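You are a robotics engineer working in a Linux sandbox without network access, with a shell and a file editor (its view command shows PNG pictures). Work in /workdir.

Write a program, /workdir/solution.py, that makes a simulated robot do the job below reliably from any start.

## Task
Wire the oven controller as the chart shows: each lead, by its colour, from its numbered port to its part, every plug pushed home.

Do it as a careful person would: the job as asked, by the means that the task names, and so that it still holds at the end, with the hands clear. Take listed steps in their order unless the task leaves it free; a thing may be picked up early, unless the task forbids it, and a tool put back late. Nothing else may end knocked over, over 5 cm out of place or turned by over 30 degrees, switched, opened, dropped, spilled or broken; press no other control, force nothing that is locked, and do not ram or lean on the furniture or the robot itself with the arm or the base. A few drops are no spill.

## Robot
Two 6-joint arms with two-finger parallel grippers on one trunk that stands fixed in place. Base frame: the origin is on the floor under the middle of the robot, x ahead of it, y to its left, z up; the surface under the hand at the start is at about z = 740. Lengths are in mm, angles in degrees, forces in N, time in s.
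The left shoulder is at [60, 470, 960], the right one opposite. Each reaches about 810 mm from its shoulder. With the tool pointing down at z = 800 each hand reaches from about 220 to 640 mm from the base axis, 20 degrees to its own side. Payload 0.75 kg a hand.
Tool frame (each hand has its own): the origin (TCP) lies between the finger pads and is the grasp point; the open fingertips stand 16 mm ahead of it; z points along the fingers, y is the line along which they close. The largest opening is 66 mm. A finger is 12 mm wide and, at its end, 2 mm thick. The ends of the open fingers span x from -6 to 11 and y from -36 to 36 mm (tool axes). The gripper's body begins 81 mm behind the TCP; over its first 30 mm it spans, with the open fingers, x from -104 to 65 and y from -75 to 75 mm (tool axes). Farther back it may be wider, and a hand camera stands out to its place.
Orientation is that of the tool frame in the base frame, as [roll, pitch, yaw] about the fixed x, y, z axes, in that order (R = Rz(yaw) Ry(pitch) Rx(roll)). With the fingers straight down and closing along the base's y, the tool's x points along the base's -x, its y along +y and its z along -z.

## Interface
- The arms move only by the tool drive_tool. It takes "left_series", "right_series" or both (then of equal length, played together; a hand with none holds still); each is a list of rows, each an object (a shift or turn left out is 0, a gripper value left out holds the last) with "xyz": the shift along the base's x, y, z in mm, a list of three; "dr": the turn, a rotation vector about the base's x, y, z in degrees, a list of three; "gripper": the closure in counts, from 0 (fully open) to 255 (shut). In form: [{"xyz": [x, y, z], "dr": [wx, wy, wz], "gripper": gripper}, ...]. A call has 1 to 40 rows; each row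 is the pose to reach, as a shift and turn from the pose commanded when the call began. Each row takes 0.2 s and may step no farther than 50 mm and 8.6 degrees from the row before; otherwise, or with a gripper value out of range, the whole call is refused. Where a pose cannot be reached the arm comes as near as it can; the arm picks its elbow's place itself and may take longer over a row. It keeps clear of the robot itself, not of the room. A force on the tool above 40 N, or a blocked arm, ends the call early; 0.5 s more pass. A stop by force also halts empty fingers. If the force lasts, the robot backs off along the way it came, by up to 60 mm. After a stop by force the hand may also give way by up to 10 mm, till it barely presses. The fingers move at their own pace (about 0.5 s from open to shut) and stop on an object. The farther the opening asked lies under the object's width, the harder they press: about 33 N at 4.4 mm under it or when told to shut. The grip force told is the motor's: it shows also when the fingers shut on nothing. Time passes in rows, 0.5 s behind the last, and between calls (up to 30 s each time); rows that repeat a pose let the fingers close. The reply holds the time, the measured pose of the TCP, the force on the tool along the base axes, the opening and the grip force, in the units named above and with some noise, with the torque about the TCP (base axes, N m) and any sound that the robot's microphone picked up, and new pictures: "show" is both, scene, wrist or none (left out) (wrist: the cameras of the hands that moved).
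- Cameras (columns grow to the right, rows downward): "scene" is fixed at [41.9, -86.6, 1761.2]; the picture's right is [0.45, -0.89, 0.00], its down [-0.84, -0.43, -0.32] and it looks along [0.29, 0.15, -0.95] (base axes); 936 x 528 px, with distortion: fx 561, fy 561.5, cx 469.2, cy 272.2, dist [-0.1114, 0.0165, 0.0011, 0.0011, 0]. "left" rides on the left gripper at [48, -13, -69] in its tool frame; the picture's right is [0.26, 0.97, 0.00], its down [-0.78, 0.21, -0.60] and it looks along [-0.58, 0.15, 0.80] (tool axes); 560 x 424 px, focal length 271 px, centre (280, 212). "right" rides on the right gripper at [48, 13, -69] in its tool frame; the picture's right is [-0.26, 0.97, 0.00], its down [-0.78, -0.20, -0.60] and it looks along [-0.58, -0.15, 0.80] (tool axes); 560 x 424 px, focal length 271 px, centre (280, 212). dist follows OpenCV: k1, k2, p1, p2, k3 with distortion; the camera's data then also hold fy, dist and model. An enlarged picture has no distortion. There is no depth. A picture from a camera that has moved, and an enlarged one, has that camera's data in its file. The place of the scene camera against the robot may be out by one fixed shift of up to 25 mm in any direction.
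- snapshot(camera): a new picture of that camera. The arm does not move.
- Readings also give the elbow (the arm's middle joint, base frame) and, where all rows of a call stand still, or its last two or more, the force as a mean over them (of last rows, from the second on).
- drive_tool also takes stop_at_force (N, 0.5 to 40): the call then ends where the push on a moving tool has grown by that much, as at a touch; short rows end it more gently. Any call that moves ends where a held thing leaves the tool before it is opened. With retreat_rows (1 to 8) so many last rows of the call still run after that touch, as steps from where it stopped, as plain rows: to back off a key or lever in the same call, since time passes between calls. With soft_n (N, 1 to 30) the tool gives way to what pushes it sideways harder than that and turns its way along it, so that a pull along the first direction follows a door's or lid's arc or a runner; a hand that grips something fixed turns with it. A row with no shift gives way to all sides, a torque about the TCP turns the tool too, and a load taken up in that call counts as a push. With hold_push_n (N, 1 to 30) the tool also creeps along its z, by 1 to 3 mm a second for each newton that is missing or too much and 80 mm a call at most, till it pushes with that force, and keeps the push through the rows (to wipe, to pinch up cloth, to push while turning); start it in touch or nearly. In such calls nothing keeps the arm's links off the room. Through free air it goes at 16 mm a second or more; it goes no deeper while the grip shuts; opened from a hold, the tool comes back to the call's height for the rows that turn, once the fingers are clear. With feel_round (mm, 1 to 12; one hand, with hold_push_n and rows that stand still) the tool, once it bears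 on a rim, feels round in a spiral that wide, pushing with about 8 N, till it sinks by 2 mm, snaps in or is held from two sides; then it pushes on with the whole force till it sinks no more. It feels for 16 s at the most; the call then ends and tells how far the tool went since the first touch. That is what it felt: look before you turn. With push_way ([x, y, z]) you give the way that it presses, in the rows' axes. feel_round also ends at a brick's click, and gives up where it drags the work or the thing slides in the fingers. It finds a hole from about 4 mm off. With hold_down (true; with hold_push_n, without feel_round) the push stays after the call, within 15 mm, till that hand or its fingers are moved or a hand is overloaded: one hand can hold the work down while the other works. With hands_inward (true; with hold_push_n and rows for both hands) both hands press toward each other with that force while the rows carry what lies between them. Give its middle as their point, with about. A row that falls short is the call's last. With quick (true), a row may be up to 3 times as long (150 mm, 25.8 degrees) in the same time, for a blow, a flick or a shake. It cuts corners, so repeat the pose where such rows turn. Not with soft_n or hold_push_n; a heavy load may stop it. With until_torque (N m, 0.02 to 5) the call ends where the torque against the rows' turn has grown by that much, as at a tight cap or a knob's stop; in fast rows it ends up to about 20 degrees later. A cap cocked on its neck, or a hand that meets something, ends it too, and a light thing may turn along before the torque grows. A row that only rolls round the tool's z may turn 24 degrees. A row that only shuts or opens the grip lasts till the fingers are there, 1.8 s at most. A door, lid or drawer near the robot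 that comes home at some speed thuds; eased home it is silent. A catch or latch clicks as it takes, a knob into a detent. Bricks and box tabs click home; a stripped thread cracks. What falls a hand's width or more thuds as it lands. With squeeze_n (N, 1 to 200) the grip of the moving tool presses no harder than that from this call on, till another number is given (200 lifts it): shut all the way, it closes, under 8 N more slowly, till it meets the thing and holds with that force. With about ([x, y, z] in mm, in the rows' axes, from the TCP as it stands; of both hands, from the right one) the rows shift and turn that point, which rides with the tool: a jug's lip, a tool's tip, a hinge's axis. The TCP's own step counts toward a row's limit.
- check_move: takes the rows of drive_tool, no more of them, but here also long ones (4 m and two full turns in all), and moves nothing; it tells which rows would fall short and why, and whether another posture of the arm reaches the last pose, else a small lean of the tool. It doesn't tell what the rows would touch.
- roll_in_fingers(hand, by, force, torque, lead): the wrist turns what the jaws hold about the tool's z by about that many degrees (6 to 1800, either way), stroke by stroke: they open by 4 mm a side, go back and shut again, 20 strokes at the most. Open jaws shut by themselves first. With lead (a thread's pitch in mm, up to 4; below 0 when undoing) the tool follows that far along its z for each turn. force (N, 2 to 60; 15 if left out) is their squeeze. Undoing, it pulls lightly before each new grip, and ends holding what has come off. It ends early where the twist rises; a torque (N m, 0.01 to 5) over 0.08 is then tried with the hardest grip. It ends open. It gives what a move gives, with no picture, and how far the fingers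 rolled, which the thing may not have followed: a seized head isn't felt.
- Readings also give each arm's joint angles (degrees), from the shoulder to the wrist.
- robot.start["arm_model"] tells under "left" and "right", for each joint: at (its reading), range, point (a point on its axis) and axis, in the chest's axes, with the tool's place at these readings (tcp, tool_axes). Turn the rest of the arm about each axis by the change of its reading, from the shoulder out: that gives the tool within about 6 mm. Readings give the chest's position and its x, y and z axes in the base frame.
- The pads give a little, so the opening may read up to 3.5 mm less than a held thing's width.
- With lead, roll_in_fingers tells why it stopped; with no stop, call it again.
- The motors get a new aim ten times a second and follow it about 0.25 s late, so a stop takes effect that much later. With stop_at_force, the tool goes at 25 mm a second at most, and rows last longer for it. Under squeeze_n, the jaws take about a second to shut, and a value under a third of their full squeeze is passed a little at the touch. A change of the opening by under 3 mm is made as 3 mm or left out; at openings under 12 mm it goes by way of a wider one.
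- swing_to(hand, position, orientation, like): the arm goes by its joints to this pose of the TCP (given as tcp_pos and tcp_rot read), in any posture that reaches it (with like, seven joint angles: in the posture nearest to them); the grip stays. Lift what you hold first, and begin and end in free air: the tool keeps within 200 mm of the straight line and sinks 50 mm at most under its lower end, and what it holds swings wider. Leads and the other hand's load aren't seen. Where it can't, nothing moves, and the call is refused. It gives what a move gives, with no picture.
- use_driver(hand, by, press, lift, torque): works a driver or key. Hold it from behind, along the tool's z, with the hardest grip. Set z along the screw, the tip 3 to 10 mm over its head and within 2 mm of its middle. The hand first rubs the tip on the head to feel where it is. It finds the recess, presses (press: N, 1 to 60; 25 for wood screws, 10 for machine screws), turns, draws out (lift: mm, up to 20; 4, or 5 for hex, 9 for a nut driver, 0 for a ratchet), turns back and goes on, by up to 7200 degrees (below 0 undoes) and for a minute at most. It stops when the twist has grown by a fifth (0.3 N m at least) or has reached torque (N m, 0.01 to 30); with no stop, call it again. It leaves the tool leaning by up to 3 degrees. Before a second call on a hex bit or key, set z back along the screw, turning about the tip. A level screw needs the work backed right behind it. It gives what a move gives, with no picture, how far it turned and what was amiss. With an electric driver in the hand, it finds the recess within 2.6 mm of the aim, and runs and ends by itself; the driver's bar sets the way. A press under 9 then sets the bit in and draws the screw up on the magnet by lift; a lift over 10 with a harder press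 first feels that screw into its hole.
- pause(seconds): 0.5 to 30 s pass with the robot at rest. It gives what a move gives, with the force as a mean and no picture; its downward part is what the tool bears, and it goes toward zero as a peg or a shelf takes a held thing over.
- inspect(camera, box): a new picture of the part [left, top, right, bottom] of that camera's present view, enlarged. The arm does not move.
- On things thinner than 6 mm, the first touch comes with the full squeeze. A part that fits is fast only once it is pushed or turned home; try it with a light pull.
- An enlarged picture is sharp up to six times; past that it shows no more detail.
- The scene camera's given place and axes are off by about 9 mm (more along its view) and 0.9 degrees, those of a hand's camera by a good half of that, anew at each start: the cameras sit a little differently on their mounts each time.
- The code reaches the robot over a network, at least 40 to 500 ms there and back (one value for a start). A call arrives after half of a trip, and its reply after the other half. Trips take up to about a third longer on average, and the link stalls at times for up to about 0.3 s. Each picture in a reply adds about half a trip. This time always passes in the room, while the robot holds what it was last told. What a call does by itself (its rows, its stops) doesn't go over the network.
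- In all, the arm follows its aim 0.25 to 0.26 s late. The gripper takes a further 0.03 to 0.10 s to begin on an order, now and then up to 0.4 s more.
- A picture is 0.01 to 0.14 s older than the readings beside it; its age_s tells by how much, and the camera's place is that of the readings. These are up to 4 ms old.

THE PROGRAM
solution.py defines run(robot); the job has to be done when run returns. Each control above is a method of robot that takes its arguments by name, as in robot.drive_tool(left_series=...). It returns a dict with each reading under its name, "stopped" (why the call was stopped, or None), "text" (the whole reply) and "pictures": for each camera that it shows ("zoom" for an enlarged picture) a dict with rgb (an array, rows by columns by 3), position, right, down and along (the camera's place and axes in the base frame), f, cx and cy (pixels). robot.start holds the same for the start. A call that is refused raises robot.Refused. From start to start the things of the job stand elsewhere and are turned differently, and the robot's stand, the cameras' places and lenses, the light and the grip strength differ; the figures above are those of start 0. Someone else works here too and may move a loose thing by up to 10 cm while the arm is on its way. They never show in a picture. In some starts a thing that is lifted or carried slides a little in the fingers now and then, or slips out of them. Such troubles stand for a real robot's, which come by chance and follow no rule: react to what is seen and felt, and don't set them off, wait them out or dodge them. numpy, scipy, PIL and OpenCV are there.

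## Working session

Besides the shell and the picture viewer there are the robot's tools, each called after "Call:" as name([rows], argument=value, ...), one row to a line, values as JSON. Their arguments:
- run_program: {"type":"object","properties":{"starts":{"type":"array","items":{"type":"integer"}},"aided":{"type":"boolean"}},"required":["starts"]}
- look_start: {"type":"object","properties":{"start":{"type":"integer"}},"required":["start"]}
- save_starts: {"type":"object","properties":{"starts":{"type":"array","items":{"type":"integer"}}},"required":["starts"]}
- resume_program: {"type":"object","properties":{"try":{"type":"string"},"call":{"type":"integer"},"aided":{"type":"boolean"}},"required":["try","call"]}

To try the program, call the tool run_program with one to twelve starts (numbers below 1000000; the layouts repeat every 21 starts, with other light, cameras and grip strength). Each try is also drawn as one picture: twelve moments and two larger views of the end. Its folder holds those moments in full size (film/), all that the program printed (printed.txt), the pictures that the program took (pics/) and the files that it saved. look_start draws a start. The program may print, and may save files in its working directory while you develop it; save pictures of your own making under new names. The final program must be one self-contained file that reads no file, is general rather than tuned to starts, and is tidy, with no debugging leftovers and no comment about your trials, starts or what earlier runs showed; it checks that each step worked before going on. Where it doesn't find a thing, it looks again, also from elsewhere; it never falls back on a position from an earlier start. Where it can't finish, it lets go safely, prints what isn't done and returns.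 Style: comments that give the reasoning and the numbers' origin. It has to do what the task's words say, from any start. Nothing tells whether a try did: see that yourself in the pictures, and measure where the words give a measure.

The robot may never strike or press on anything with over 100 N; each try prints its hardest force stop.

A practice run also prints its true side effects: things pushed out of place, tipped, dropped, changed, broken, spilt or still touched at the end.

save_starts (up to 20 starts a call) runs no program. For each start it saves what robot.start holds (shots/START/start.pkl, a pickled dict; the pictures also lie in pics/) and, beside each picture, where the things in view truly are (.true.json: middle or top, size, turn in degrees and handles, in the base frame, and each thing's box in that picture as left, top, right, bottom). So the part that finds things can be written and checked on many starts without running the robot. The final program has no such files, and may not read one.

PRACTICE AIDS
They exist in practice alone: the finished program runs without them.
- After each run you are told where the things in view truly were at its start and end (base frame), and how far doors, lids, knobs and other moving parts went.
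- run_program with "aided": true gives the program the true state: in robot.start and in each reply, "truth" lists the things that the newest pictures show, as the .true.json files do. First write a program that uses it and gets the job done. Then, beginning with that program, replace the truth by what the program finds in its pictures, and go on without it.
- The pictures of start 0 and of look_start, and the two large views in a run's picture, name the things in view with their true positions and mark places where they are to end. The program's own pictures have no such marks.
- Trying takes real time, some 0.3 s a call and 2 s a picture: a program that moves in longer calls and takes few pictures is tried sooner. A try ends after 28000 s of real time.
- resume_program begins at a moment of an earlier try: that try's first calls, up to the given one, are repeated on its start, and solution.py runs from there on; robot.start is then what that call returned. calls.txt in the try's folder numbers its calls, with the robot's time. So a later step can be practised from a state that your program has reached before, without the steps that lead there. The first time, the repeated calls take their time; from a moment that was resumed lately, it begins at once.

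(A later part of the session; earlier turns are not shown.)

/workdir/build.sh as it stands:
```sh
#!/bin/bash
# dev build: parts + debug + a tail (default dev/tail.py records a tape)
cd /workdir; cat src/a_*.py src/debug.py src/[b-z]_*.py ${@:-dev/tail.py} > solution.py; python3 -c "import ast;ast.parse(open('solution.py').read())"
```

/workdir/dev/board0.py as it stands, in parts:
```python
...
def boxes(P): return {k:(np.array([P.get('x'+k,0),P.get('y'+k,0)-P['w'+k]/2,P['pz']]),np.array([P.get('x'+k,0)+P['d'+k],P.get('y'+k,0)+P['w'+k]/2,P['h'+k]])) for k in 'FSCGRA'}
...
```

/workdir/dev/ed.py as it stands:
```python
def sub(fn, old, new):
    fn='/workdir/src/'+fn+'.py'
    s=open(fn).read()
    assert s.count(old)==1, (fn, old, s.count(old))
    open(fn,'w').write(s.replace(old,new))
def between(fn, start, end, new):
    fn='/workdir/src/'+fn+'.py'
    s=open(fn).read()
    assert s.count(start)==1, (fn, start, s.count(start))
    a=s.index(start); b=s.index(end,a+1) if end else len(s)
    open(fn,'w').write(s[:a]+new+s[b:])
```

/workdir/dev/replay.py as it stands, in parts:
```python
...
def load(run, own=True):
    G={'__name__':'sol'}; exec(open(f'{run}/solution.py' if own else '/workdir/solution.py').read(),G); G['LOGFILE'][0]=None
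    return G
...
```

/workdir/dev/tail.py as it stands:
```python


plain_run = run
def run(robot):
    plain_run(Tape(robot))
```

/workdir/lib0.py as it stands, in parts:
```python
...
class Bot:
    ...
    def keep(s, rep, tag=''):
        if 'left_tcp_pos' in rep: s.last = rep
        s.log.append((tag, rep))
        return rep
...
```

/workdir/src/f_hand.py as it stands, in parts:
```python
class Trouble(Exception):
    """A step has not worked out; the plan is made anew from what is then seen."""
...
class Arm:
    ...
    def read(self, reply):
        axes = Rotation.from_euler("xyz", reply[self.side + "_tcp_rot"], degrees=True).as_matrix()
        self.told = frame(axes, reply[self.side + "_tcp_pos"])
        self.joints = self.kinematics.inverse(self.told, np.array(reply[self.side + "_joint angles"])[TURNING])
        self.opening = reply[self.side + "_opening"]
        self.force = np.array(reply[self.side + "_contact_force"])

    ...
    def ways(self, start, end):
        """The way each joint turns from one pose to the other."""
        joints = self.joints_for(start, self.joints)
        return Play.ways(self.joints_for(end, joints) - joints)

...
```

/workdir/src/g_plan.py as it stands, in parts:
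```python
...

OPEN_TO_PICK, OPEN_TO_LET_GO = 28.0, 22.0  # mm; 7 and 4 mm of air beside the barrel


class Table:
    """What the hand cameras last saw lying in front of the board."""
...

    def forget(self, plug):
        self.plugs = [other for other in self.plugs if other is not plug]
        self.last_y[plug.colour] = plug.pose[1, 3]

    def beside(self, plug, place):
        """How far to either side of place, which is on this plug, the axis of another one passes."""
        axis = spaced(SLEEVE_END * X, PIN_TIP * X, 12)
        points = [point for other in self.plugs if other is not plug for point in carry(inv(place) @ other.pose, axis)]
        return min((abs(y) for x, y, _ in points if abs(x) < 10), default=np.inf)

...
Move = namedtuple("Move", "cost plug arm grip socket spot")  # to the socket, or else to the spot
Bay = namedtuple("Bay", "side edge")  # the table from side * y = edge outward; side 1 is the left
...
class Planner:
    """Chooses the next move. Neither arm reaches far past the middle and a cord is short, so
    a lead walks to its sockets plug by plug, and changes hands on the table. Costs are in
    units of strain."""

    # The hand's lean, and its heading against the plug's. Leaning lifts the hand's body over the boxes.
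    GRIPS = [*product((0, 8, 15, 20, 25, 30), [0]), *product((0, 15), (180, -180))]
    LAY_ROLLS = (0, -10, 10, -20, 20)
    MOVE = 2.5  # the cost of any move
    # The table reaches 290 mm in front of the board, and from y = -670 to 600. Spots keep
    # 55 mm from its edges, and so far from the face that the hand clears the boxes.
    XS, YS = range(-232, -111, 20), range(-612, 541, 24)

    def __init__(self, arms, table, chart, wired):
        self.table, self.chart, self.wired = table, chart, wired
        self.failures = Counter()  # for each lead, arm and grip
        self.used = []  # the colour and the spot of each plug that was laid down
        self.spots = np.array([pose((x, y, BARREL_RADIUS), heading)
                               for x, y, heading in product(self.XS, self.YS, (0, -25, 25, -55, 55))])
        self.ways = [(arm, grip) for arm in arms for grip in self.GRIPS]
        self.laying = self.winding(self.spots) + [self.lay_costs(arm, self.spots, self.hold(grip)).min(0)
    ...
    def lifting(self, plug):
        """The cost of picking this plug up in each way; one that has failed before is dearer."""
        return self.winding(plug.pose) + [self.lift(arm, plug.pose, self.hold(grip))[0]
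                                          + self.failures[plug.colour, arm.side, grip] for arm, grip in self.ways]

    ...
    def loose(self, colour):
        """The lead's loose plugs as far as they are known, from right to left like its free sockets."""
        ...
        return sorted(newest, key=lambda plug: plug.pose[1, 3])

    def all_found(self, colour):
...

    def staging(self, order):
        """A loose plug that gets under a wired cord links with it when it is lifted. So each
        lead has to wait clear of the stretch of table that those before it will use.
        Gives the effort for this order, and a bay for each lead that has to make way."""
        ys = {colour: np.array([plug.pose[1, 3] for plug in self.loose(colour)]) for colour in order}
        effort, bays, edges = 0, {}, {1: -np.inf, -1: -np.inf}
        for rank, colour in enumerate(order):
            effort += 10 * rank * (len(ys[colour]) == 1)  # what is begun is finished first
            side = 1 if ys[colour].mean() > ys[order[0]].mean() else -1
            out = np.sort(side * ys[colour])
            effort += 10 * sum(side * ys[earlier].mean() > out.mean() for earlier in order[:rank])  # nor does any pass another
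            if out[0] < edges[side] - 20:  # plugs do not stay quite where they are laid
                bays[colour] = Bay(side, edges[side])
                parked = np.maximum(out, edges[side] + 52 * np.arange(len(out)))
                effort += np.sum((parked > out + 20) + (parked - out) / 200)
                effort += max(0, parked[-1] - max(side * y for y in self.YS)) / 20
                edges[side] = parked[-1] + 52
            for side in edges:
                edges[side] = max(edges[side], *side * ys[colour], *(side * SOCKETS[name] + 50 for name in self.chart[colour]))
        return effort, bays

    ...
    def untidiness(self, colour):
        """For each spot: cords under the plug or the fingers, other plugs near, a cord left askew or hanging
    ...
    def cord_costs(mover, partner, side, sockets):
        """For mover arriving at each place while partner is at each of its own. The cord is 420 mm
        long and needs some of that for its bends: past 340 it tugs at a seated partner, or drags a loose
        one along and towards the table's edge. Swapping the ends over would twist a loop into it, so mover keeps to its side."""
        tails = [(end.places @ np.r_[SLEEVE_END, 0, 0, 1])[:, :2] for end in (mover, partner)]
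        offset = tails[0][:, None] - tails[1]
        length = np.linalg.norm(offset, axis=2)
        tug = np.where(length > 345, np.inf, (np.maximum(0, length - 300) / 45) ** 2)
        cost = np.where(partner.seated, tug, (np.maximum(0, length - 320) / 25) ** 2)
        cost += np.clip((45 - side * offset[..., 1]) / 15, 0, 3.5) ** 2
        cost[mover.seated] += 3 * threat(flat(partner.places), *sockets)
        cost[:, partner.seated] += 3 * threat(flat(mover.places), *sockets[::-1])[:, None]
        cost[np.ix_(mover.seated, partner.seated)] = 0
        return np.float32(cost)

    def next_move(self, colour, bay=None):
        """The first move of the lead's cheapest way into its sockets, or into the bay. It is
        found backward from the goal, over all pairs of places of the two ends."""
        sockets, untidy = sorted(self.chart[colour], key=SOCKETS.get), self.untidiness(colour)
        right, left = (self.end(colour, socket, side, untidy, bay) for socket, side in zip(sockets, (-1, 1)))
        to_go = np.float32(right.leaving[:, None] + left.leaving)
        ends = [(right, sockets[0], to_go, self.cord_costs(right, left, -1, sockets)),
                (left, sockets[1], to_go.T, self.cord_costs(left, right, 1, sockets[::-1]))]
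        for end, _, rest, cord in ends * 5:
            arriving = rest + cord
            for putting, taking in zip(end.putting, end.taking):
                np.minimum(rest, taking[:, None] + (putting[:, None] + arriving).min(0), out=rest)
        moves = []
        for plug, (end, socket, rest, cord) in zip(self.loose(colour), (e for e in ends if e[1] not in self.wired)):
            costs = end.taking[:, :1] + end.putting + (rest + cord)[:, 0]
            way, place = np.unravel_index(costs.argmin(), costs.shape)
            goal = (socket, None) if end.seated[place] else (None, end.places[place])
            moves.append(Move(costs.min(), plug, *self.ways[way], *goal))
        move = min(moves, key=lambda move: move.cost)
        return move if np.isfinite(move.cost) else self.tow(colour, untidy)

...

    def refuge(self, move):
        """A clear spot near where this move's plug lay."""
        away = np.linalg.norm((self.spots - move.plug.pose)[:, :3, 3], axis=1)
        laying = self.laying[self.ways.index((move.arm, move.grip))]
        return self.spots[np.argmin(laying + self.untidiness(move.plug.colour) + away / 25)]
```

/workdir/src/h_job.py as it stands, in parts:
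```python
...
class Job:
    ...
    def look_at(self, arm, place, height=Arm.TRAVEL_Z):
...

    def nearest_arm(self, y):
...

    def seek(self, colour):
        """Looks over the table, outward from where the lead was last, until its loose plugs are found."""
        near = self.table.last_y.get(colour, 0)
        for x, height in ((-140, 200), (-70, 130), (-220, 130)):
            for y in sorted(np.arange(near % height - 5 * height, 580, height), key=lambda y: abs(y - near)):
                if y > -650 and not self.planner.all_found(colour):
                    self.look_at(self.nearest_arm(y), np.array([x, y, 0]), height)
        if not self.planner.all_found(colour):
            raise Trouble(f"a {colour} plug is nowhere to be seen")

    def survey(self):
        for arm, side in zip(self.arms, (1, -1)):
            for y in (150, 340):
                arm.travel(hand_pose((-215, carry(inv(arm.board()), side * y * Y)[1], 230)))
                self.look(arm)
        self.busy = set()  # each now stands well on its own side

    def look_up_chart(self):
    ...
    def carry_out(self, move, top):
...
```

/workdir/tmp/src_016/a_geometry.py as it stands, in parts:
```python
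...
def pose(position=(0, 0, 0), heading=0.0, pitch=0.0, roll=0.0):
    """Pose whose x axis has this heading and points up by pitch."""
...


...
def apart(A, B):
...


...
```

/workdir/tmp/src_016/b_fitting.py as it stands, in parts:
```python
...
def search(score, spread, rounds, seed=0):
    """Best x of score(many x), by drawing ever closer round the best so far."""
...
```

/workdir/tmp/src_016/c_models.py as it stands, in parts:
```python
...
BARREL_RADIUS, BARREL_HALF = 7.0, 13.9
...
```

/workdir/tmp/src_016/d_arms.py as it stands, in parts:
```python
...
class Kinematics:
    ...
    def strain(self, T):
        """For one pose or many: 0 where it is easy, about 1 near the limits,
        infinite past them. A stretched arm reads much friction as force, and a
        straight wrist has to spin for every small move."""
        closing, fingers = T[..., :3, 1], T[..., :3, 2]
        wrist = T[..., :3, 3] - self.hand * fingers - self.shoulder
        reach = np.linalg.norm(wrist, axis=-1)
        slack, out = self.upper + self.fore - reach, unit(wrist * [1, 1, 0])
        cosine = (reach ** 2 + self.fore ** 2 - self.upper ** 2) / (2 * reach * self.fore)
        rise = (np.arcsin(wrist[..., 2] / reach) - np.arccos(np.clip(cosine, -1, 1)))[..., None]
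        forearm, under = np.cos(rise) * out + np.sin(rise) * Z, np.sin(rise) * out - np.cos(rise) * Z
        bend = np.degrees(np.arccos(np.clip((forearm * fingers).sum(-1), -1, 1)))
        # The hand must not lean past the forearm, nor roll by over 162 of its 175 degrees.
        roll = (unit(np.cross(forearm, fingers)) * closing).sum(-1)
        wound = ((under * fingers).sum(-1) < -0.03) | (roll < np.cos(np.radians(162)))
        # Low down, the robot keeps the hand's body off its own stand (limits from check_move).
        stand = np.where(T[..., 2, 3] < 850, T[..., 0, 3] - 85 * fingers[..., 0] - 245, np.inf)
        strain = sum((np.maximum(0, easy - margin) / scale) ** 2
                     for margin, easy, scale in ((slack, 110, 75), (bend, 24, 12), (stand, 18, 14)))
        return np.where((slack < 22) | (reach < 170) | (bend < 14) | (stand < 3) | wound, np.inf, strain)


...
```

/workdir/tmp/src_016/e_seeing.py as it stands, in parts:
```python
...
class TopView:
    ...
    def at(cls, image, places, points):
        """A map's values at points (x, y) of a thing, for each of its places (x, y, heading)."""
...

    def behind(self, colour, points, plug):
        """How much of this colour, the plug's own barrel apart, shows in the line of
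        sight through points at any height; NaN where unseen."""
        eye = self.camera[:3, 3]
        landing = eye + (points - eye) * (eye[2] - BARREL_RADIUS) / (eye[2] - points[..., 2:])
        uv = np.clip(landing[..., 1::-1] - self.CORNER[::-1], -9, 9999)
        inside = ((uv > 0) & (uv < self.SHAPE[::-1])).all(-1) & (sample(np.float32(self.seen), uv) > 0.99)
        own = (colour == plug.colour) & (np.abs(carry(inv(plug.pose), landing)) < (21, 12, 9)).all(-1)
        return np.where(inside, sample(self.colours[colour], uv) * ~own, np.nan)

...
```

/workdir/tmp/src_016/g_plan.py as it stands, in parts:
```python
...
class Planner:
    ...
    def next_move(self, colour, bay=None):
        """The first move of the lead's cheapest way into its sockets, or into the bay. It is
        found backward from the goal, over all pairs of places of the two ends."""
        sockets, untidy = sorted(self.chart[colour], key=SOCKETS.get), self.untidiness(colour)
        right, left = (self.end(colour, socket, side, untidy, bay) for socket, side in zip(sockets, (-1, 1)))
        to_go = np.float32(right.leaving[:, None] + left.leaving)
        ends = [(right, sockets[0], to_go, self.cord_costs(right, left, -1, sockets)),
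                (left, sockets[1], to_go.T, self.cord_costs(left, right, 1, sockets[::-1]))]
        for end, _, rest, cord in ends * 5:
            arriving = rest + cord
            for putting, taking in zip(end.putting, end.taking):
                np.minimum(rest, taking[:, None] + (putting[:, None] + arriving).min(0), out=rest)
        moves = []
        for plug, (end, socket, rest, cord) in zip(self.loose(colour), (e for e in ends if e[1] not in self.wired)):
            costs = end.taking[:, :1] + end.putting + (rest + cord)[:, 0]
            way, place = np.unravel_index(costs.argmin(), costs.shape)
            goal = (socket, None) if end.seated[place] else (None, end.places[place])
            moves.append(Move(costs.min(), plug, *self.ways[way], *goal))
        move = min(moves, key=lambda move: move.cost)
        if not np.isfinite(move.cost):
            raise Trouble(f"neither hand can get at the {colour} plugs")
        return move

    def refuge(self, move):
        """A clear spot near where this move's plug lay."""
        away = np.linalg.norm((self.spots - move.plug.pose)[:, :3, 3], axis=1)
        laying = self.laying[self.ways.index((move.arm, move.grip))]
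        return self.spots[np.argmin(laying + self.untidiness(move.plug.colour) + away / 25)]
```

Call:
run_program(starts=[5], aided=true)

```text
start 5: the program ran to its end; ended at 9 s after 88 calls; force stops 0; side effects: none; picture: runs/021_start5/film.png
truly, at the start (base frame, mm): red lead middle [310.0, 274.0, 744.0]; red plug middle [438.0, 301.0, 747.0], turned -89.0 degrees; red plug middle [439.0, 249.0, 747.0], turned -91.0 degrees; white lead middle [328.0, 194.0, 743.0]; white plug middle [460.0, 184.0, 747.0], turned -105.0 degrees; white plug middle [446.0, 134.0, 747.0], turned -105.0 degrees; blue lead middle [320.0, -49.0, 743.0]; blue plug middle [447.0, -20.0, 747.0], turned -89.0 degrees; blue plug middle [448.0, -72.0, 747.0], turned -89.0 degrees; yellow lead middle [265.0, -182.0, 743.0]; yellow plug middle [394.0, -146.0, 747.0], turned -87.0 degrees; yellow plug middle [396.0, -197.0, 747.0], turned -85.0 degrees; green lead middle [305.0, -227.0, 744.0]; green plug middle [433.0, -247.0, 747.0], turned -107.0 degrees; green plug middle [419.0, -293.0, 747.0], turned -114.0 degrees
truly, at the end (base frame, mm): red lead middle [310.0, 274.0, 744.0]; red plug middle [438.0, 301.0, 747.0], turned -89.0 degrees; red plug middle [439.0, 249.0, 747.0], turned -91.0 degrees; white lead middle [328.0, 194.0, 743.0]; white plug middle [460.0, 184.0, 747.0], turned -105.0 degrees; white plug middle [446.0, 134.0, 747.0], turned -105.0 degrees; blue lead middle [320.0, -49.0, 743.0]; blue plug middle [447.0, -20.0, 747.0], turned -89.0 degrees; blue plug middle [448.0, -72.0, 747.0], turned -89.0 degrees; yellow lead middle [265.0, -182.0, 743.0]; yellow plug middle [394.0, -146.0, 747.0], turned -87.0 degrees; yellow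 plug middle [396.0, -197.0, 747.0], turned -85.0 degrees; green lead middle [305.0, -227.0, 744.0]; green plug middle [433.0, -247.0, 747.0], turned -107.0 degrees; green plug middle [419.0, -293.0, 747.0], turned -114.0 degrees
```

```bash
cd /workdir && python3 - <<'EOF'
import pickle,re,glob
res=pickle.load(open(sorted(glob.glob('runs/*/keep.pkl'))[-1],'rb'))
print(res[0][4][:500])
last=None
for y,h,lean,z,t in res:
    m=re.search(r'rows? (\d+)[^;]*',t)
    k=int(m.group(1)) if m else None
    if (y,h)!=last: print(); print(y,h,end=': ')
    last=(y,h)
    print(f"l{lean} z{z} x={330-4*(k-3) if k else None}{'' if 'body' in t else '?'}",end=' | ')
EOF
```

```text
right hand would fall short: row 28, 29, 30, 31, 32, 33, 34, 35, 36, 37, 38, 39, 40 (row 28: the arm would meet the robot's body; short by 3.0 mm and 0.0 degrees; no clear posture reaches the last pose from here)

-100 0: l0 z757 x=230 | l20 z757 x=262 | l0 z800 x=190 | l0 z860 x=None? | 
-100 -45: l0 z757 x=234 | l20 z757 x=254 | 
-100 -90: l0 z757 x=234 | l20 z757 x=250 | l0 z800 x=226 | l0 z860 x=None? | 
-100 45: l0 z757 x=234 | l20 z757 x=254 | 
-100 90: l0 z757 x=230 | l20 z757 x=246 | l0 z800 x=226 | l0 z860 x=None? | 
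-100 135: l0 z757 x=234 | l20 z757 x=218 | 
-100 175: l0 z757 x=206 | l20 z757 x=182 | l0 z800 x=194 | l0 z860 x=None? | 
-230 0: l0 z757 x=230 | l20 z757 x=262 | l0 z800 x=190 | l0 z860 x=None? | 
-230 -45: l0 z757 x=234 | l20 z757 x=254 | 
-230 -90: l0 z757 x=234 | l20 z757 x=250 | l0 z800 x=226 | l0 z860 x=None? | 
-230 45: l0 z757 x=234 | l20 z757 x=254 | 
-230 90: l0 z757 x=230 | l20 z757 x=246 | l0 z800 x=226 | l0 z860 x=None? | 
-230 135: l0 z757 x=234 | l20 z757 x=218 | 
-230 175: l0 z757 x=206 | l20 z757 x=182 | l0 z800 x=194 | l0 z860 x=None? | 
-380 0: l0 z757 x=230 | l20 z757 x=262 | l0 z800 x=194 | l0 z860 x=None? | 
-380 -45: l0 z757 x=234 | l20 z757 x=258 | 
-380 -90: l0 z757 x=234 | l20 z757 x=250 | l0 z800 x=226 | l0 z860 x=186 | 
-380 45: l0 z757 x=234 | l20 z757 x=254 | 
-380 90: l0 z757 x=230 | l20 z757 x=246 | l0 z800 x=226 | l0 z860 x=186 | 
-380 135: l0 z757 x=234 | l20 z757 x=218 | 
-380 175: l0 z757 x=242 | l20 z757 x=190 | l0 z800 x=194 | l0 z860 x=None? | 
-500 0: l0 z757 x=230 | l20 z757 x=330? | l0 z800 x=226 | l0 z860 x=None? | 
-500 -45: l0 z757 x=234 | l20 z757 x=254 | 
-500 -90: l0 z757 x=242 | l20 z757 x=250 | l0 z800 x=238 | l0 z860 x=210 | 
-500 45: l0 z757 x=234 | l20 z757 x=254 | 
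-500 90: l0 z757 x=238 | l20 z757 x=246 | l0 z800 x=234 | l0 z860 x=210 | 
-500 135: l0 z757 x=250 | l20 z757 x=218 | 
-500 175: l0 z757 x=334? | l20 z757 x=334? | l0 z800 x=334? | l0 z860 x=334? | 
```

```bash
cd /workdir && python3 - <<'EOF'
exec(open('dev/ed.py').read())
sub('d_arms',"T[..., 0, 3] - 85 * fingers[..., 0] - 245, np.inf)","T[..., 0, 3] - 245 - 85 * fingers[..., 0] - 90 * fingers[..., 1] ** 2, np.inf)")
sub('g_plan','''    def forget(self, plug):
        self.plugs = [other for other in self.plugs if other is not plug]
''','''    def others(self, plug):
        return [other for other in self.plugs if apart(other.pose, plug.pose) > BARREL_RADIUS]

    def forget(self, plug):
        self.plugs = self.others(plug)
''')
sub('g_plan',"for other in self.plugs if other is not plug for point in","for other in self.others(plug) for point in")
between('g_plan','        return move if np.isfinite(move.cost) else self.tow','    def refuge','''        if not np.isfinite(move.cost):
            move = self.tow(colour, [plug.pose for plug in self.loose(colour)])
        return move

    def tow(self, colour, strays):
        """For a lead with a plug out of reach, at one of these places: a move
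        of the other plug that draws it forward by the cord."""
        for plug, stray in product(self.loose(colour), strays):
            span = np.linalg.norm((self.spots - stray)[:, :3, 3], axis=1)
            costs = (self.lifting(plug)[:, None] + self.laying + self.untidiness(colour)
                     + ((span - CORD) / 20) ** 2 - self.spots[:, 0, 3] / 10)
            way, place = np.unravel_index(costs.argmin(), costs.shape)
            if stray is not plug.pose and np.isfinite(costs.min()):
                return Move(costs.min(), plug, *self.ways[way], None, self.spots[place])
        for plug in self.loose(colour):
            self.table.forget(plug)  # it may have been seen wrongly
        raise Trouble(f"no hand can get at the {colour} plugs")

''')
sub('g_plan','''OPEN_TO_PICK, OPEN_TO_LET_GO = 28.0, 22.0  # mm; 7 and 4 mm of air beside the barrel
''','''OPEN_TO_PICK, OPEN_TO_LET_GO = 28.0, 22.0  # mm; 7 and 4 mm of air beside the barrel
CORD = 420.0  # its length
TABLE_FRONT, TABLE_ENDS = -290, (-670, 600)  # x and y in the board's frame
''')
sub('g_plan','''    # The table reaches 290 mm in front of the board, and from y = -670 to 600. Spots keep
    # 55 mm from its edges, and so far from the face that the hand clears the boxes.
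    XS, YS = range(-232, -111, 20), range(-612, 541, 24)
''','''    # Spots keep 58 mm from the table's edges, and so far from the face that the hand clears the boxes.
    XS, YS = range(TABLE_FRONT + 58, -111, 20), range(TABLE_ENDS[0] + 58, TABLE_ENDS[1] - 58, 24)
''')
sub('g_plan',"""        cost = np.where(partner.seated, tug, (np.maximum(0, length - 320) / 25) ** 2)
""","""        slack = np.interp(partner.places[:, 0, 3] - TABLE_FRONT, (20, 110), (240, 320))
        cost = np.where(partner.seated, tug, (np.maximum(0, length - slack) / 25) ** 2)
""")
sub('g_plan',"""For mover arriving at each place while partner is at each of its own. The cord is 420 mm
        long and needs some of that for its bends: past 340 it tugs at a seated partner, or drags a loose
        one along and towards the table's edge. Swapping the ends over would twist a loop into it, so mover keeps to its side.""",
"""For mover arriving at each place while partner is at each of its own. The cord needs some of
        its length for its bends: past 340 mm it tugs at a seated partner, or drags a loose one along.
        Near the table's edge, where the cord hangs over, it does so sooner and could pull the plug off.
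        Swapping the ends over would twist a loop into the cord, so mover keeps to its side.""")
sub('g_plan',"""                bays[colour] = Bay(side, edges[side])
                parked = np.maximum(out, edges[side] + 52 * np.arange(len(out)))
                effort += np.sum((parked > out + 20) + (parked - out) / 200)
""","""                # A lead that keeps coming back is hooked on another, and pulling more would not free it.
                moves = sum(lead == colour for lead, _ in self.used)
                if moves < 6:
                    bays[colour] = Bay(side, edges[side])
                parked = np.maximum(out, edges[side] + 52 * np.arange(len(out)))
                effort += max(1, moves - 1) * np.sum((parked > out + 20) + (parked - out) / 200)
""")
between('h_job','    def seek(self, colour):','    def survey','''    def seek(self, colour):
        """Looks over the table, outward from where the lead was last, until its loose plugs are found."""
        near = self.table.last_y.get(colour, 0)
        for height in (200, 130):
            unseen = np.array([*product(range(TABLE_FRONT + 10, -20, 40), range(*TABLE_ENDS, 40), [0])])
            while len(unseen) and not self.planner.all_found(colour):
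                place = unseen[np.argmin(np.linalg.norm(unseen - (-200, near, 0), axis=1))]
                top = self.look_at(self.nearest_arm(place[1]), place + self.random.uniform(-20, 20, 3), height)
                away = np.linalg.norm(unseen - place, axis=1)
                unseen = unseen[(away > 0) & ~(top.covers(unseen, 45) & (away < height))]
        if not self.planner.all_found(colour):
            if self.planner.loose(colour):  # the missing plug may hang over the table's edge, or lie under cords
                move = self.planner.tow(colour, [pose((TABLE_FRONT - 60, near, 0))])
                self.carry_out(move, self.look_at(move.arm, move.plug.pose[:3, 3]))
            raise Trouble(f"a {colour} plug is nowhere to be seen")

''')
sub('e_seeing','''    def behind(self, colour''','''    def covers(self, places, reach):
        """Which of these places on the table show with all that is within reach of them."""
        return self.at(np.float32(self.seen), places, [*product((-reach, 0, reach), repeat=2)]).min(1) > 0.5

    def behind(self, colour''')
EOF
./build.sh; python3 dev/t20.py 0 1 2 5 9 | cut -c1-800
```

```text
0 board [493.  15.]: | *g-335R0>(-112,-516,0) *g-290R0>(-112,-444,0) | *r256L0>(-112,372,-25) *r204L20>(-192,348,0) | *w147L0>(-112,300,0) *w94L8>(-112,252,25) | *y-222R8>(-112,-324,0) *y-174R8>(-112,-252,0) | b-98R25>GAS b-64L30>1 | y-252R15>(-112,12,0) y-324R30>4 y12L25>SONDA | w252L0>(-232,-12,0) w300L0>(-152,84,25) w-12R0>(-112,-252,0) w84R30>5 w-252R20>ALARME | g-444R0>(-212,-204,0) g-516R0>(-112,-252,0) g-204R8>(-192,60,0) g-252R30>(-112,12,25) g60L25>FONTE g12L30>2 | r348L0>(-112,132,0) r372L0>(-112,228,0) r132L15>(-212,-60,-25) r228L30>3 r-60R20>FAISCA 29 moves 5 s
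1 board [541. 121.]: | *g-408R8>(-112,-612,0) *g-358R8>(-112,-564,-25) | *y-237R8>(-112,-492,25) *y-190R8>(-112,-444,0) | *w81L8>(-112,156,-25) *w27L8>(-232,132,25) | b-69L25>1 b-120R30>GAS | w132L30>(-212,-156,0) w156L30>5 w-156R20>ALARME | r218L0>(-212,-60,25) r259L30>3 r-60R30>FAISCA | y-444R0>(-232,-180,25) y-492R0>(-192,-252,-25) y-180L15r>(-232,12,0) y-252L30>4 y12L20>SONDA | g-564R0>(-192,-372,0) g-612R0>(-172,-420,25) g-372R8>(-232,-108,0) g-420R0>(-212,-180,0) g-108L15r>(-112,108,0) g-180L30>2 g108L20>FONTE 26 moves 5 s
2 board [544.  22.]: | *g-394R0>(-112,-612,0) *g-349R0>(-212,-564,-25) | *y-263R15>(-112,-492,25) *y-213R8>(-112,-444,0) | *w124L0>(-112,228,0) *w73L8>(-112,132,0) | b-49L30>1 b-98R25>GAS | w132L25>(-112,-108,0) w228L30>(-112,-12,0) w-108R15r>(-112,-300,0) w-12R30>5 w-300R20>ALARME | r290L0>(-112,180,0) r337L0>(-172,252,0) r180L15>(-232,-60,0) r252L30>3 r-60R20>FAISCA | y-444R0>(-212,-252,0) y-492R0>(-192,-324,0) y-252R0>(-232,-12,-25) y-324R25>4 y-12L25>SONDA | g-564R0>(-212,-300,0) g-612R0>(-192,-372,0) g-300R0>(-232,-60,-25) g-372R0>(-232,-132,-25) g-60L30>(-112,132,0) g-132L30>2 g132L20>FONTE 30 moves 6 s
5 board [495.  24.]: | *g-311R0>(-112,-588,0) *g-266R0r>(-232,-564,-25) | *y-219R0>(-112,-492,0) *y-168R15r>(-212,-444,-25) | b-42L30>1 b-94R25>GAS | w114L25>(-192,-132,-25) w164L25>(-112,-84,-25) w-132R20>ALARME w-84R30>5 | r227L20>(-192,-36,0) r279L30>3 r-36R20>FAISCA | y-444R0>(-212,-252,0) y-492R0>(-192,-324,0) y-252R0>(-212,-12,-25) y-324R30>4 y-12L20>SONDA | g-564R0>(-212,-276,0) g-588R0>(-192,-348,0) g-276R0>(-232,-36,0) g-348R0>(-212,-108,0) g-36L15r>(-112,132,0) g-108L20>2 g132L25>FONTE 25 moves 5 s
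9 board [543. 127.]: | *g-364R0>(-112,-612,0) *g-313R0>(-112,-564,0) | *y-250R8>(-112,-492,25) *y-204R30>(-112,-444,-25) | *w85L8>(-112,180,0) *w36L0>(-112,132,25) | b-87L30>(-212,-180,0) b-180R30>GAS b-39L25>1 | w132L30>(-212,-132,0) w180L30>5 w-132R20>ALARME | r277L0>(-192,108,0) r329L0>(-152,180,0) r108L8>(-232,-132,25) r180L30>3 r-132R25>FAISCA | y-444R8>(-232,-156,55) y-492R0>(-232,-252,-25) y-156L15r>(-232,12,0) y-252L30>4 y12L20>SONDA | g-564R0>(-212,-348,0) g-612R0>(-172,-420,0) g-348R8>(-232,-108,0) g-420R8>(-212,-180,0) g-108L15r>(-112,108,25) g-180L30>2 g108L20>FONTE 29 moves 6 s
rss MB 230.57421875
```

```bash
cd /workdir && ls && cat build.sh && wc -l src/*.py solution.py && ls runs | tail -20
```

```text
build.sh
dev
lib0.py
mont.py
pics
runs
shots
solution.py
src
start0
tmp
#!/bin/bash
# dev build: parts + debug + a tail (default dev/tail.py records a tape)
cd /workdir; cat src/a_*.py src/debug.py src/[b-z]_*.py ${@:-dev/tail.py} > solution.py; python3 -c "import ast;ast.parse(open('solution.py').read())"
    90 src/a_geometry.py
   159 src/b_fitting.py
   278 src/c_models.py
   156 src/d_arms.py
    50 src/debug.py
   240 src/e_seeing.py
   226 src/f_hand.py
   307 src/g_plan.py
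   374 src/h_job.py
  1885 solution.py
  3765 total
016_start36
016_start37
016_start38
016_start39
016_start40
018_start25
019_start1
020_start37
020_start42
020_start43
020_start44
020_start45
020_start46
020_start47
020_start48
020_start49
020_start50
020_start51
020_start52
021_start5
```

```bash
cd /workdir && cat src/h_job.py
```

```text
# ---------------------------------------------------------------- the job


class Job:
    MOST_MOVES = 70  # making way, walking and plugging in take about 25

    def __init__(self, robot):
        self.robot = robot
        self.arms = [Arm(robot, side) for side in ("left", "right")]
        self.busy = set(self.arms)  # the arms that are not parked
        self.table = Table()
        self.chart = {}  # colour: its port and its part
        self.wired = {}  # socket: the colour of the plug in it
        self.snapped = set()  # the sockets whose plug was heard going home
        self.planner = None
        self.random = np.random.default_rng(0)

    # ------------------------------------------------------------ looking

    def find_bearings(self):
        """Finds the board in the scene picture and then in each hand's, which also
        shows how the arm's readings are off."""
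        scene = self.robot.start["pictures"]["scene"]
        for attempt in range(6):
            calibration = Calibration(*find_board(View(scene), attempt))
            for arm in self.arms:
                arm.calibration = calibration
            if all(arm.wake(attempt) for arm in self.arms):
                return
            for arm, side in zip(self.arms, (1, -1)):
                arm.go(inv(arm.board()) @ hand_pose((280 + 40 * (attempt % 2), side * (300 - 30 * attempt), 1000)))
            scene = self.robot.snapshot(camera="scene")["pictures"]["scene"]
        raise Trouble("the hand cameras do not find their fingers and the board")

    def use(self, arm):
        """Parks the other arm high over its own end of the table."""
        for other in self.busy - {arm}:
            place = np.array([-215, 450 if other.side == "left" else -590, 220])
            other.travel(hand_pose(place, other.facing(place)[1]))
        self.busy = {arm} - {None}

    def look(self, arm):
        view = arm.picture()
        located = arm.locate(view, self.wired)
        top = TopView(view, arm.camera(), located)
        self.table.note(top)
        log('plugs', *[f'{p.colour[0]}{flat(p.pose).round()}' for p in self.table.plugs])
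        return top

    def look_at(self, arm, place, height=Arm.TRAVEL_Z):
        self.use(arm)
        arm.travel(arm.outlook(place * [1, 1, 0], height), WIDEST)
        return self.look(arm)

    def nearest_arm(self, y):
        left, right = self.arms
        return left if carry(left.board(), y * Y)[1] > 0 else right

    def seek(self, colour):
        """Looks over the table, outward from where the lead was last, until its loose plugs are found."""
        near = self.table.last_y.get(colour, 0)
        for height in (200, 130):
            unseen = np.array([*product(range(TABLE_FRONT + 10, -20, 40), range(*TABLE_ENDS, 40), [0])])
            while len(unseen) and not self.planner.all_found(colour):
                place = unseen[np.argmin(np.linalg.norm(unseen - (-200, near, 0), axis=1))]
                top = self.look_at(self.nearest_arm(place[1]), place + self.random.uniform(-20, 20, 3), height)
                away = np.linalg.norm(unseen - place, axis=1)
                unseen = unseen[(away > 0) & ~(top.covers(unseen, 45) & (away < height))]
        if not self.planner.all_found(colour):
            if self.planner.loose(colour):  # the missing plug may hang over the table's edge, or lie under cords
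                move = self.planner.tow(colour, [pose((TABLE_FRONT - 60, near, 0))])
                self.carry_out(move, self.look_at(move.arm, move.plug.pose[:3, 3]))
            raise Trouble(f"a {colour} plug is nowhere to be seen")

    def survey(self):
        for arm, side in zip(self.arms, (1, -1)):
            for y in (150, 340):
                arm.travel(hand_pose((-215, carry(inv(arm.board()), side * y * Y)[1], 230)))
                self.look(arm)
        self.busy = set()  # each now stands well on its own side

    def look_up_chart(self):
        """Reads the chart over the top of the board, with the fingers raised out of the way."""
        middle = np.array([250, 20, 150])
        for (x, y), (arm, side) in product(((310, 200), (380, 120), (400, 270)), zip(self.arms, (1, -1))):
            self.use(arm)
            place = carry(inv(arm.board()), (x, side * y, 1160))
            arm.travel(hand_pose(place, np.degrees(np.arctan2(*(middle - place)[1::-1])), 52))
            arm.locate(arm.picture(), self.wired)
            view = arm.enlarged(arm.camera(), middle, (150, 110))  # the card, with 100 mm to spare on each side
            mask_fingers(view, arm.mount, arm.opening)
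            chart = read_chart(view, arm.camera())
            if chart:
                return chart
        raise Trouble("the chart could not be read")

    # ------------------------------------------------------------ handling

    def pick(self, move, top):
        """Lifts the plug. Gives the tool's pose in its frame, and whether other cords were near."""
        arm, colour = move.arm, move.plug.colour
        rolled = pose(roll=self.planner.lift(arm, move.plug.pose, Planner.hold(move.grip))[1])
        arm.go(shifted(move.plug.pose, 47 * Z) @ rolled @ Planner.hold(move.grip), opening=OPEN_TO_PICK)
        view = arm.picture()
        arm.locate(view, self.wired)
        place, fit = fit_plug(view, arm.camera(), colour, move.plug.pose, (4, 4, 1.5, 5, 3), (10, 7, 5, 3, 2, 2))
        log('hover', fit.x, fit.found, fit.share)
        if fit.found < 35 or fit.share < 0.45:
            raise Trouble(f"the {colour} plug is not under the hand")
        place = lying(place)
        cords = Cords(Plug(colour, place), [top, TopView(view, arm.camera())])
        along, aside = cords.way_in(self.random)
        log('cords', cords.near(), along, aside, cords.any_height.sum(), cords.low.sum())
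        dump('cords.pkl', (NOW['call'], cords.any_height, cords.low, along, aside))
        hold = Planner.hold(move.grip, along)

        def over(height, aside=0, back=0):
            return place @ pose((-back, aside, height)) @ rolled @ hold

        # The fingers come down shut and open just over the barrel. So they comb any
        # cord that hangs there aside, instead of closing round it together with the plug.
        arm.open_to(0)
        arm.go(over(40, aside), over(15, aside), pace=15)
        # Beside a close neighbour they open less, so that a tip goes down between the two.
        opening = np.clip(self.table.beside(move.plug, place @ pose(along * X)), 16, OPEN_TO_PICK)
        arm.open_to(opening)
        if apart(over(14), arm.tool()) > (opening - 2 * BARREL_RADIUS) / 5:
            arm.go(over(13))
        arm.go(over(0.5))
        self.table.forget(move.plug)
        self.table.stir(colour)
        arm.open_to(0)
        log('at grasp', gap(arm.tool() @ inv(hold), place @ rolled), opening, arm.opening)
        if not arm.holds():
            raise Trouble(f"the fingers closed to {arm.opening} mm, not on the {colour} barrel")
        if cords.near():  # the pin is drawn out from under them, as far as the hand can go
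            back = next((back for back in (55, 40, 25) if arm.strain(over(14, back=back)) < 3), 0)
            arm.go(over(8), over(14, back=back), pace=15)
        return hold, cords.near()

    def lay(self, arm, colour, hold, spot, wary=False):
        roll = Planner.LAY_ROLLS[self.planner.lay_costs(arm, spot, hold).argmin()]
        # A rolled hand has to stay so high that its lower finger can open over the table.
        down = shifted(spot, (1 + 13 * np.sin(np.radians(abs(roll)))) * Z) @ pose(roll=roll) @ hold
        arm.travel(shifted(down, 22 * Z), wary=wary)
        arm.go(down, pace=12)
        self.let_go(arm)
        self.table.last_y[colour] = spot[1, 3]
        self.planner.used.append((colour, spot))
        self.look_at(arm, spot[:3, 3])

    def plug_in(self, arm, colour, hold, socket, wary):
        """Lines the plug up by the hand's camera, which sees both it and the board, and pushes it in."""
        arm.travel(in_line(socket, -22, self.planner.entry(arm, socket, hold)[1]) @ hold, wary=wary)
        # The socket's mouth takes a pin that is 2 mm off; should it miss twice, the aim is varied.
        for aside in ((0, 0), (0, 0), (0, 1.5), (0, -1.5), (1.5, 0), (-1.5, 0)):
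            hold = inv(arm.find_held(colour, inv(hold)))
            cost, roll = self.planner.entry(arm, socket, hold)
            log('entry', socket, cost, roll)
            if not np.isfinite(cost):
                raise Trouble(f"the {colour} plug has shifted too far in the fingers")
            mouth = shifted(in_line(socket, 0, roll), (0, *aside))
            arm.go(shifted(mouth, -16 * X) @ hold)
            arm.locate(arm.picture(), self.wired)
            if self.push(arm, socket, mouth, hold, 0) > 6:
                self.wired[socket] = colour
                return self.let_go(arm)
            arm.go(shifted(mouth, -22 * X) @ hold, push=0)
        raise Trouble(f"the {colour} plug does not enter {socket}")

    def push(self, arm, socket, mouth, hold, touch, step=3.0, opening=None):
        """Pushes a plug on in short steps until it snaps home, and gives the depth reached. mouth is its
        pose at depth 0, touch the depth at which the push begins; there the fingers close to opening."""
        pads = carry(hold, ((TIP_FRONT + TIP_BACK) / 2, 0, TIP_Z - 4))[0] * X

        def depth():
            return carry(inv(mouth) @ arm.tool() @ inv(hold), pads)[0] - pads[0]

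        def tool_at(deep, swing):
            roll, pitch = np.multiply(swing, max(0, deep - 13))
            return mouth @ pose(deep * X + pads, pitch=pitch, roll=roll) @ pose(-pads) @ hold

        # An elbow that stretches adds 20 N or more of friction to the force reading, which
        # would trip the 40 N stop. So once the pin is 13 mm in, the hand swings a little about
        # the plug (degrees of roll and pitch a mm), just so that the elbow bends instead.
        swing = min(product((0, -0.25, 0.25, -0.5, 0.5), (0, 0.2, 0.42)), key=lambda swing: (
            arm.reading(tool_at(20, swing), tool_at(HOME, swing), 20) + 4 * abs(swing[0]) + 12 * swing[1]))
        log('swing', swing, arm.reading(tool_at(20, swing), tool_at(HOME, swing), 20))

        def go_to(deep, force=None):
            ways = arm.ways(tool_at(deep, swing), tool_at(deep + 10 if deep > 13 else deep - 10, swing))
            return arm.go(tool_at(deep, swing), ways=ways if deep > 13 else -ways, push=force)

        for short in (11, 6, 2):  # a run-up takes up the joints' play
            go_to(touch - short)
        if opening:
            arm.open_to(opening)
        force = 0.0
        for _ in range(30):
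            before = depth()
            reply = go_to(before + step, force)
            log('PUSH', force, np.r_[depth(), (arm.tool() - tool_at(depth(), swing))[1:3, 3]], 0, reply.get('heard'), arm.force)
            if "snap" in (reply.get("heard") or ""):
                self.snapped.add(socket)
                if not reply["stopped"]:  # it snaps up to 2 mm before the barrel meets the face
                    reply = go_to(depth() + 3, min(force + 3, 28))
                break
            on_the_face = depth() < min(5, before + 1) and force > 7
            if reply["stopped"] or depth() > HOME + 4 or force > 36 or on_the_face:
                break
            force = max(0, force + 1.2 * (before + step - depth()))  # the arm gives by a mm for 1.2 N
        if not reply["stopped"]:
            arm.go(arm.tool(), push=0)
        return depth()

    def press_home(self, socket, standing, step):
        """Pushes a plug that stands out by its shoulder, with the fingers round the
        sleeve: there it cannot slide through them. Near 20 degrees' lean their front edges are upright."""
        hold = grip_on_plug(18, -BARREL_HALF - 5)
        _, roll, k = min((*self.planner.entry(arm, socket, hold), k) for k, arm in enumerate(self.arms))
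        arm, mouth, touch = self.arms[k], in_line(socket, 0, roll), HOME - standing
        behind = shifted(mouth, (touch - 14) * X) @ hold
        self.use(arm)
        arm.travel(shifted(behind, 25 * Z), OPEN_TO_LET_GO)
        arm.locate(arm.picture(), self.wired)
        arm.go(behind)
        self.push(arm, socket, mouth, hold, touch, step, 2 * SLEEVE_RADII[1])
        self.let_go(arm)
        return arm

    def let_go(self, arm):
        """Opens and rises clear, first back along the fingers."""
        arm.open_to(max(OPEN_TO_LET_GO, arm.opening))
        clear = shifted(arm.tool(), -20 * arm.tool()[:3, 2])
        arm.go(clear, shifted(clear, 25 * Z), push=0)

    def carry_out(self, move, top):
        arm, colour = move.arm, move.plug.colour
        hold = Planner.hold(move.grip)
        try:
            hold, wary = self.pick(move, top)
            if move.socket is None:
                self.lay(arm, colour, hold, move.spot, wary)
            else:
                self.plug_in(arm, colour, hold, move.socket, wary)
        except Trouble as trouble:
            self.planner.failures[colour, arm.side, move.grip] += 0.5
            self.put_down(move, hold, isinstance(trouble, HeldBack))
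            raise

    def put_down(self, move, hold, caught):
        """Gets rid of the plug after a failure. If its cord is caught, only the way back is safe."""
        arm = move.arm
        for spot in [self.planner.refuge(move), move.plug.pose @ pose((-15, 0, 4))][caught:]:
            if arm.holds() and apart(arm.tool(), move.plug.pose) > 25:
                with suppress(HeldBack):
                    return self.lay(arm, move.plug.colour, hold, spot)
        self.let_go(arm)

    # ------------------------------------------------------------ checking

    def standing_out(self, top, socket):
        """How far the plug in this socket is from home, or None if the picture does not show it there."""
        def shows(points):
            return top.view.shows(top.view.pixels(top.camera, points)) & (points[:, 0] < 0.5)

        if top is None or not top.located:
            return None
        plug = find_barrel(top.view, top.camera, self.wired[socket], in_line(socket, HOME - 4), (9, 0.8, 1.5), shows, 0.6)
        log('seat', socket, None if plug is None else -BARREL_HALF - plug[0, 3])
        return None if plug is None else -BARREL_HALF - plug[0, 3]

    def secure(self, socket, arm, top=None):
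        """Sees to it that this plug is home. One that has come out is struck off the wired ones.
        Gives the last view, which may serve for the next socket."""
        standing = self.standing_out(top, socket)
        for presses, step in enumerate((4, 7, 10, 12, None)):
            for aside, height in ((0, 105), (45, 105), (-45, 105), (0, 150)):
                if standing is None:
                    top = self.look_at(arm, np.array([-55, SOCKETS[socket] + aside, 0]), height)
                    standing = self.standing_out(top, socket)
            if standing is None:
                self.table.last_y[self.wired.pop(socket)] = SOCKETS[socket]
                self.snapped.discard(socket)
                return top
            # The pictures tell the gap to about 1 mm, and a plug can stick 2 mm short.
            # So one that was not heard going home gets the benefit of the doubt only by and by.
            if standing < (2.5 if socket in self.snapped else (-np.inf, 1, 1.5, 2, 2)[presses]):
                self.snapped.add(socket)
                return top
            self.snapped.discard(socket)
            if step is not None:
                arm, standing = self.press_home(socket, standing, step), None
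        raise Trouble(f"the plug in {socket} does not go home")

    def check_all(self):
        """Later leads may have tugged at earlier ones, so every plug is looked at again."""
        top = None
        for socket in sorted(self.wired, key=SOCKETS.get):
            near = top is not None and abs(top.camera[1, 3] - SOCKETS[socket]) < 140
            top = self.secure(socket, self.nearest_arm(SOCKETS[socket]), top if near else None)

    # ------------------------------------------------------------ the whole

    def advance(self, colour, bay):
        """One move of this lead, planned again after fresh looks at where it ends and begins."""
        looked = top = None
        for looks in range(9):
            self.seek(colour)
            move = self.planner.next_move(colour, bay)
            log('MOVE', move.plug.colour, flat(move.plug.pose), move.arm.side, move.grip, move.socket or flat(move.spot), move.cost, bay and tuple(map(round, bay)))
            if move.spot is not None and looks < 3 and not self.table.known(colour, move.spot):
                looked = None
                self.look_at(move.arm, move.spot[:3, 3], 200)
            elif looked and self.busy == {looked.arm} == {move.arm} and apart(looked.plug.pose, move.plug.pose) < 25:
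                self.carry_out(move, top)
                return move.socket and self.secure(move.socket, move.arm)
            else:
                looked, top = move, self.look_at(move.arm, move.plug.pose[:3, 3])
        raise Trouble(f"the {colour} plugs do not lie still")

    def wire(self):
        self.find_bearings()
        self.survey()
        self.chart = self.look_up_chart()
        self.planner = Planner(self.arms, self.table, self.chart, self.wired)
        self.work()

    def work(self):
        troubles, colour = Counter(), None
        for _ in range(self.MOST_MOVES):
            try:
                open_leads = [lead for lead in self.chart if self.planner.free_sockets(lead)]
                if not open_leads:
                    self.check_all()
                    if len(self.snapped) == len(SOCKETS):
                        return
                    continue
                # A lead that keeps giving trouble waits until the others are done.
                least = min(troubles[lead] // 4 for lead in open_leads)
                hopeful = [lead for lead in open_leads if troubles[lead] // 4 == least]
                for colour in hopeful:
                    self.seek(colour)
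                if all(map(self.planner.all_found, hopeful)):
                    colour, bay = self.planner.next_lead(hopeful)
                    self.advance(colour, bay)
            except Trouble as trouble:
                print("Trying again:", trouble)
                log('TROUBLE', trouble)
                troubles[colour] += 1
                if sum(troubles.values()) > 12:
                    break

    def finish(self):
        """Takes the hands away and tells what is left undone."""
        for arm in self.busy:
            with suppress(Trouble):
                if arm.holds():
                    self.let_go(arm)
        with suppress(Trouble):
            self.use(None)
        undone = [socket for socket in SOCKETS if socket not in self.snapped]
        print(f"Not done: no plug is known to be home in {', '.join(undone)}." if undone else "All ten plugs are home.")


def run(robot):
    job = Job(robot)
    try:
        job.wire()
    except Trouble as trouble:
        print("Giving up:", trouble)
    job.finish()
```

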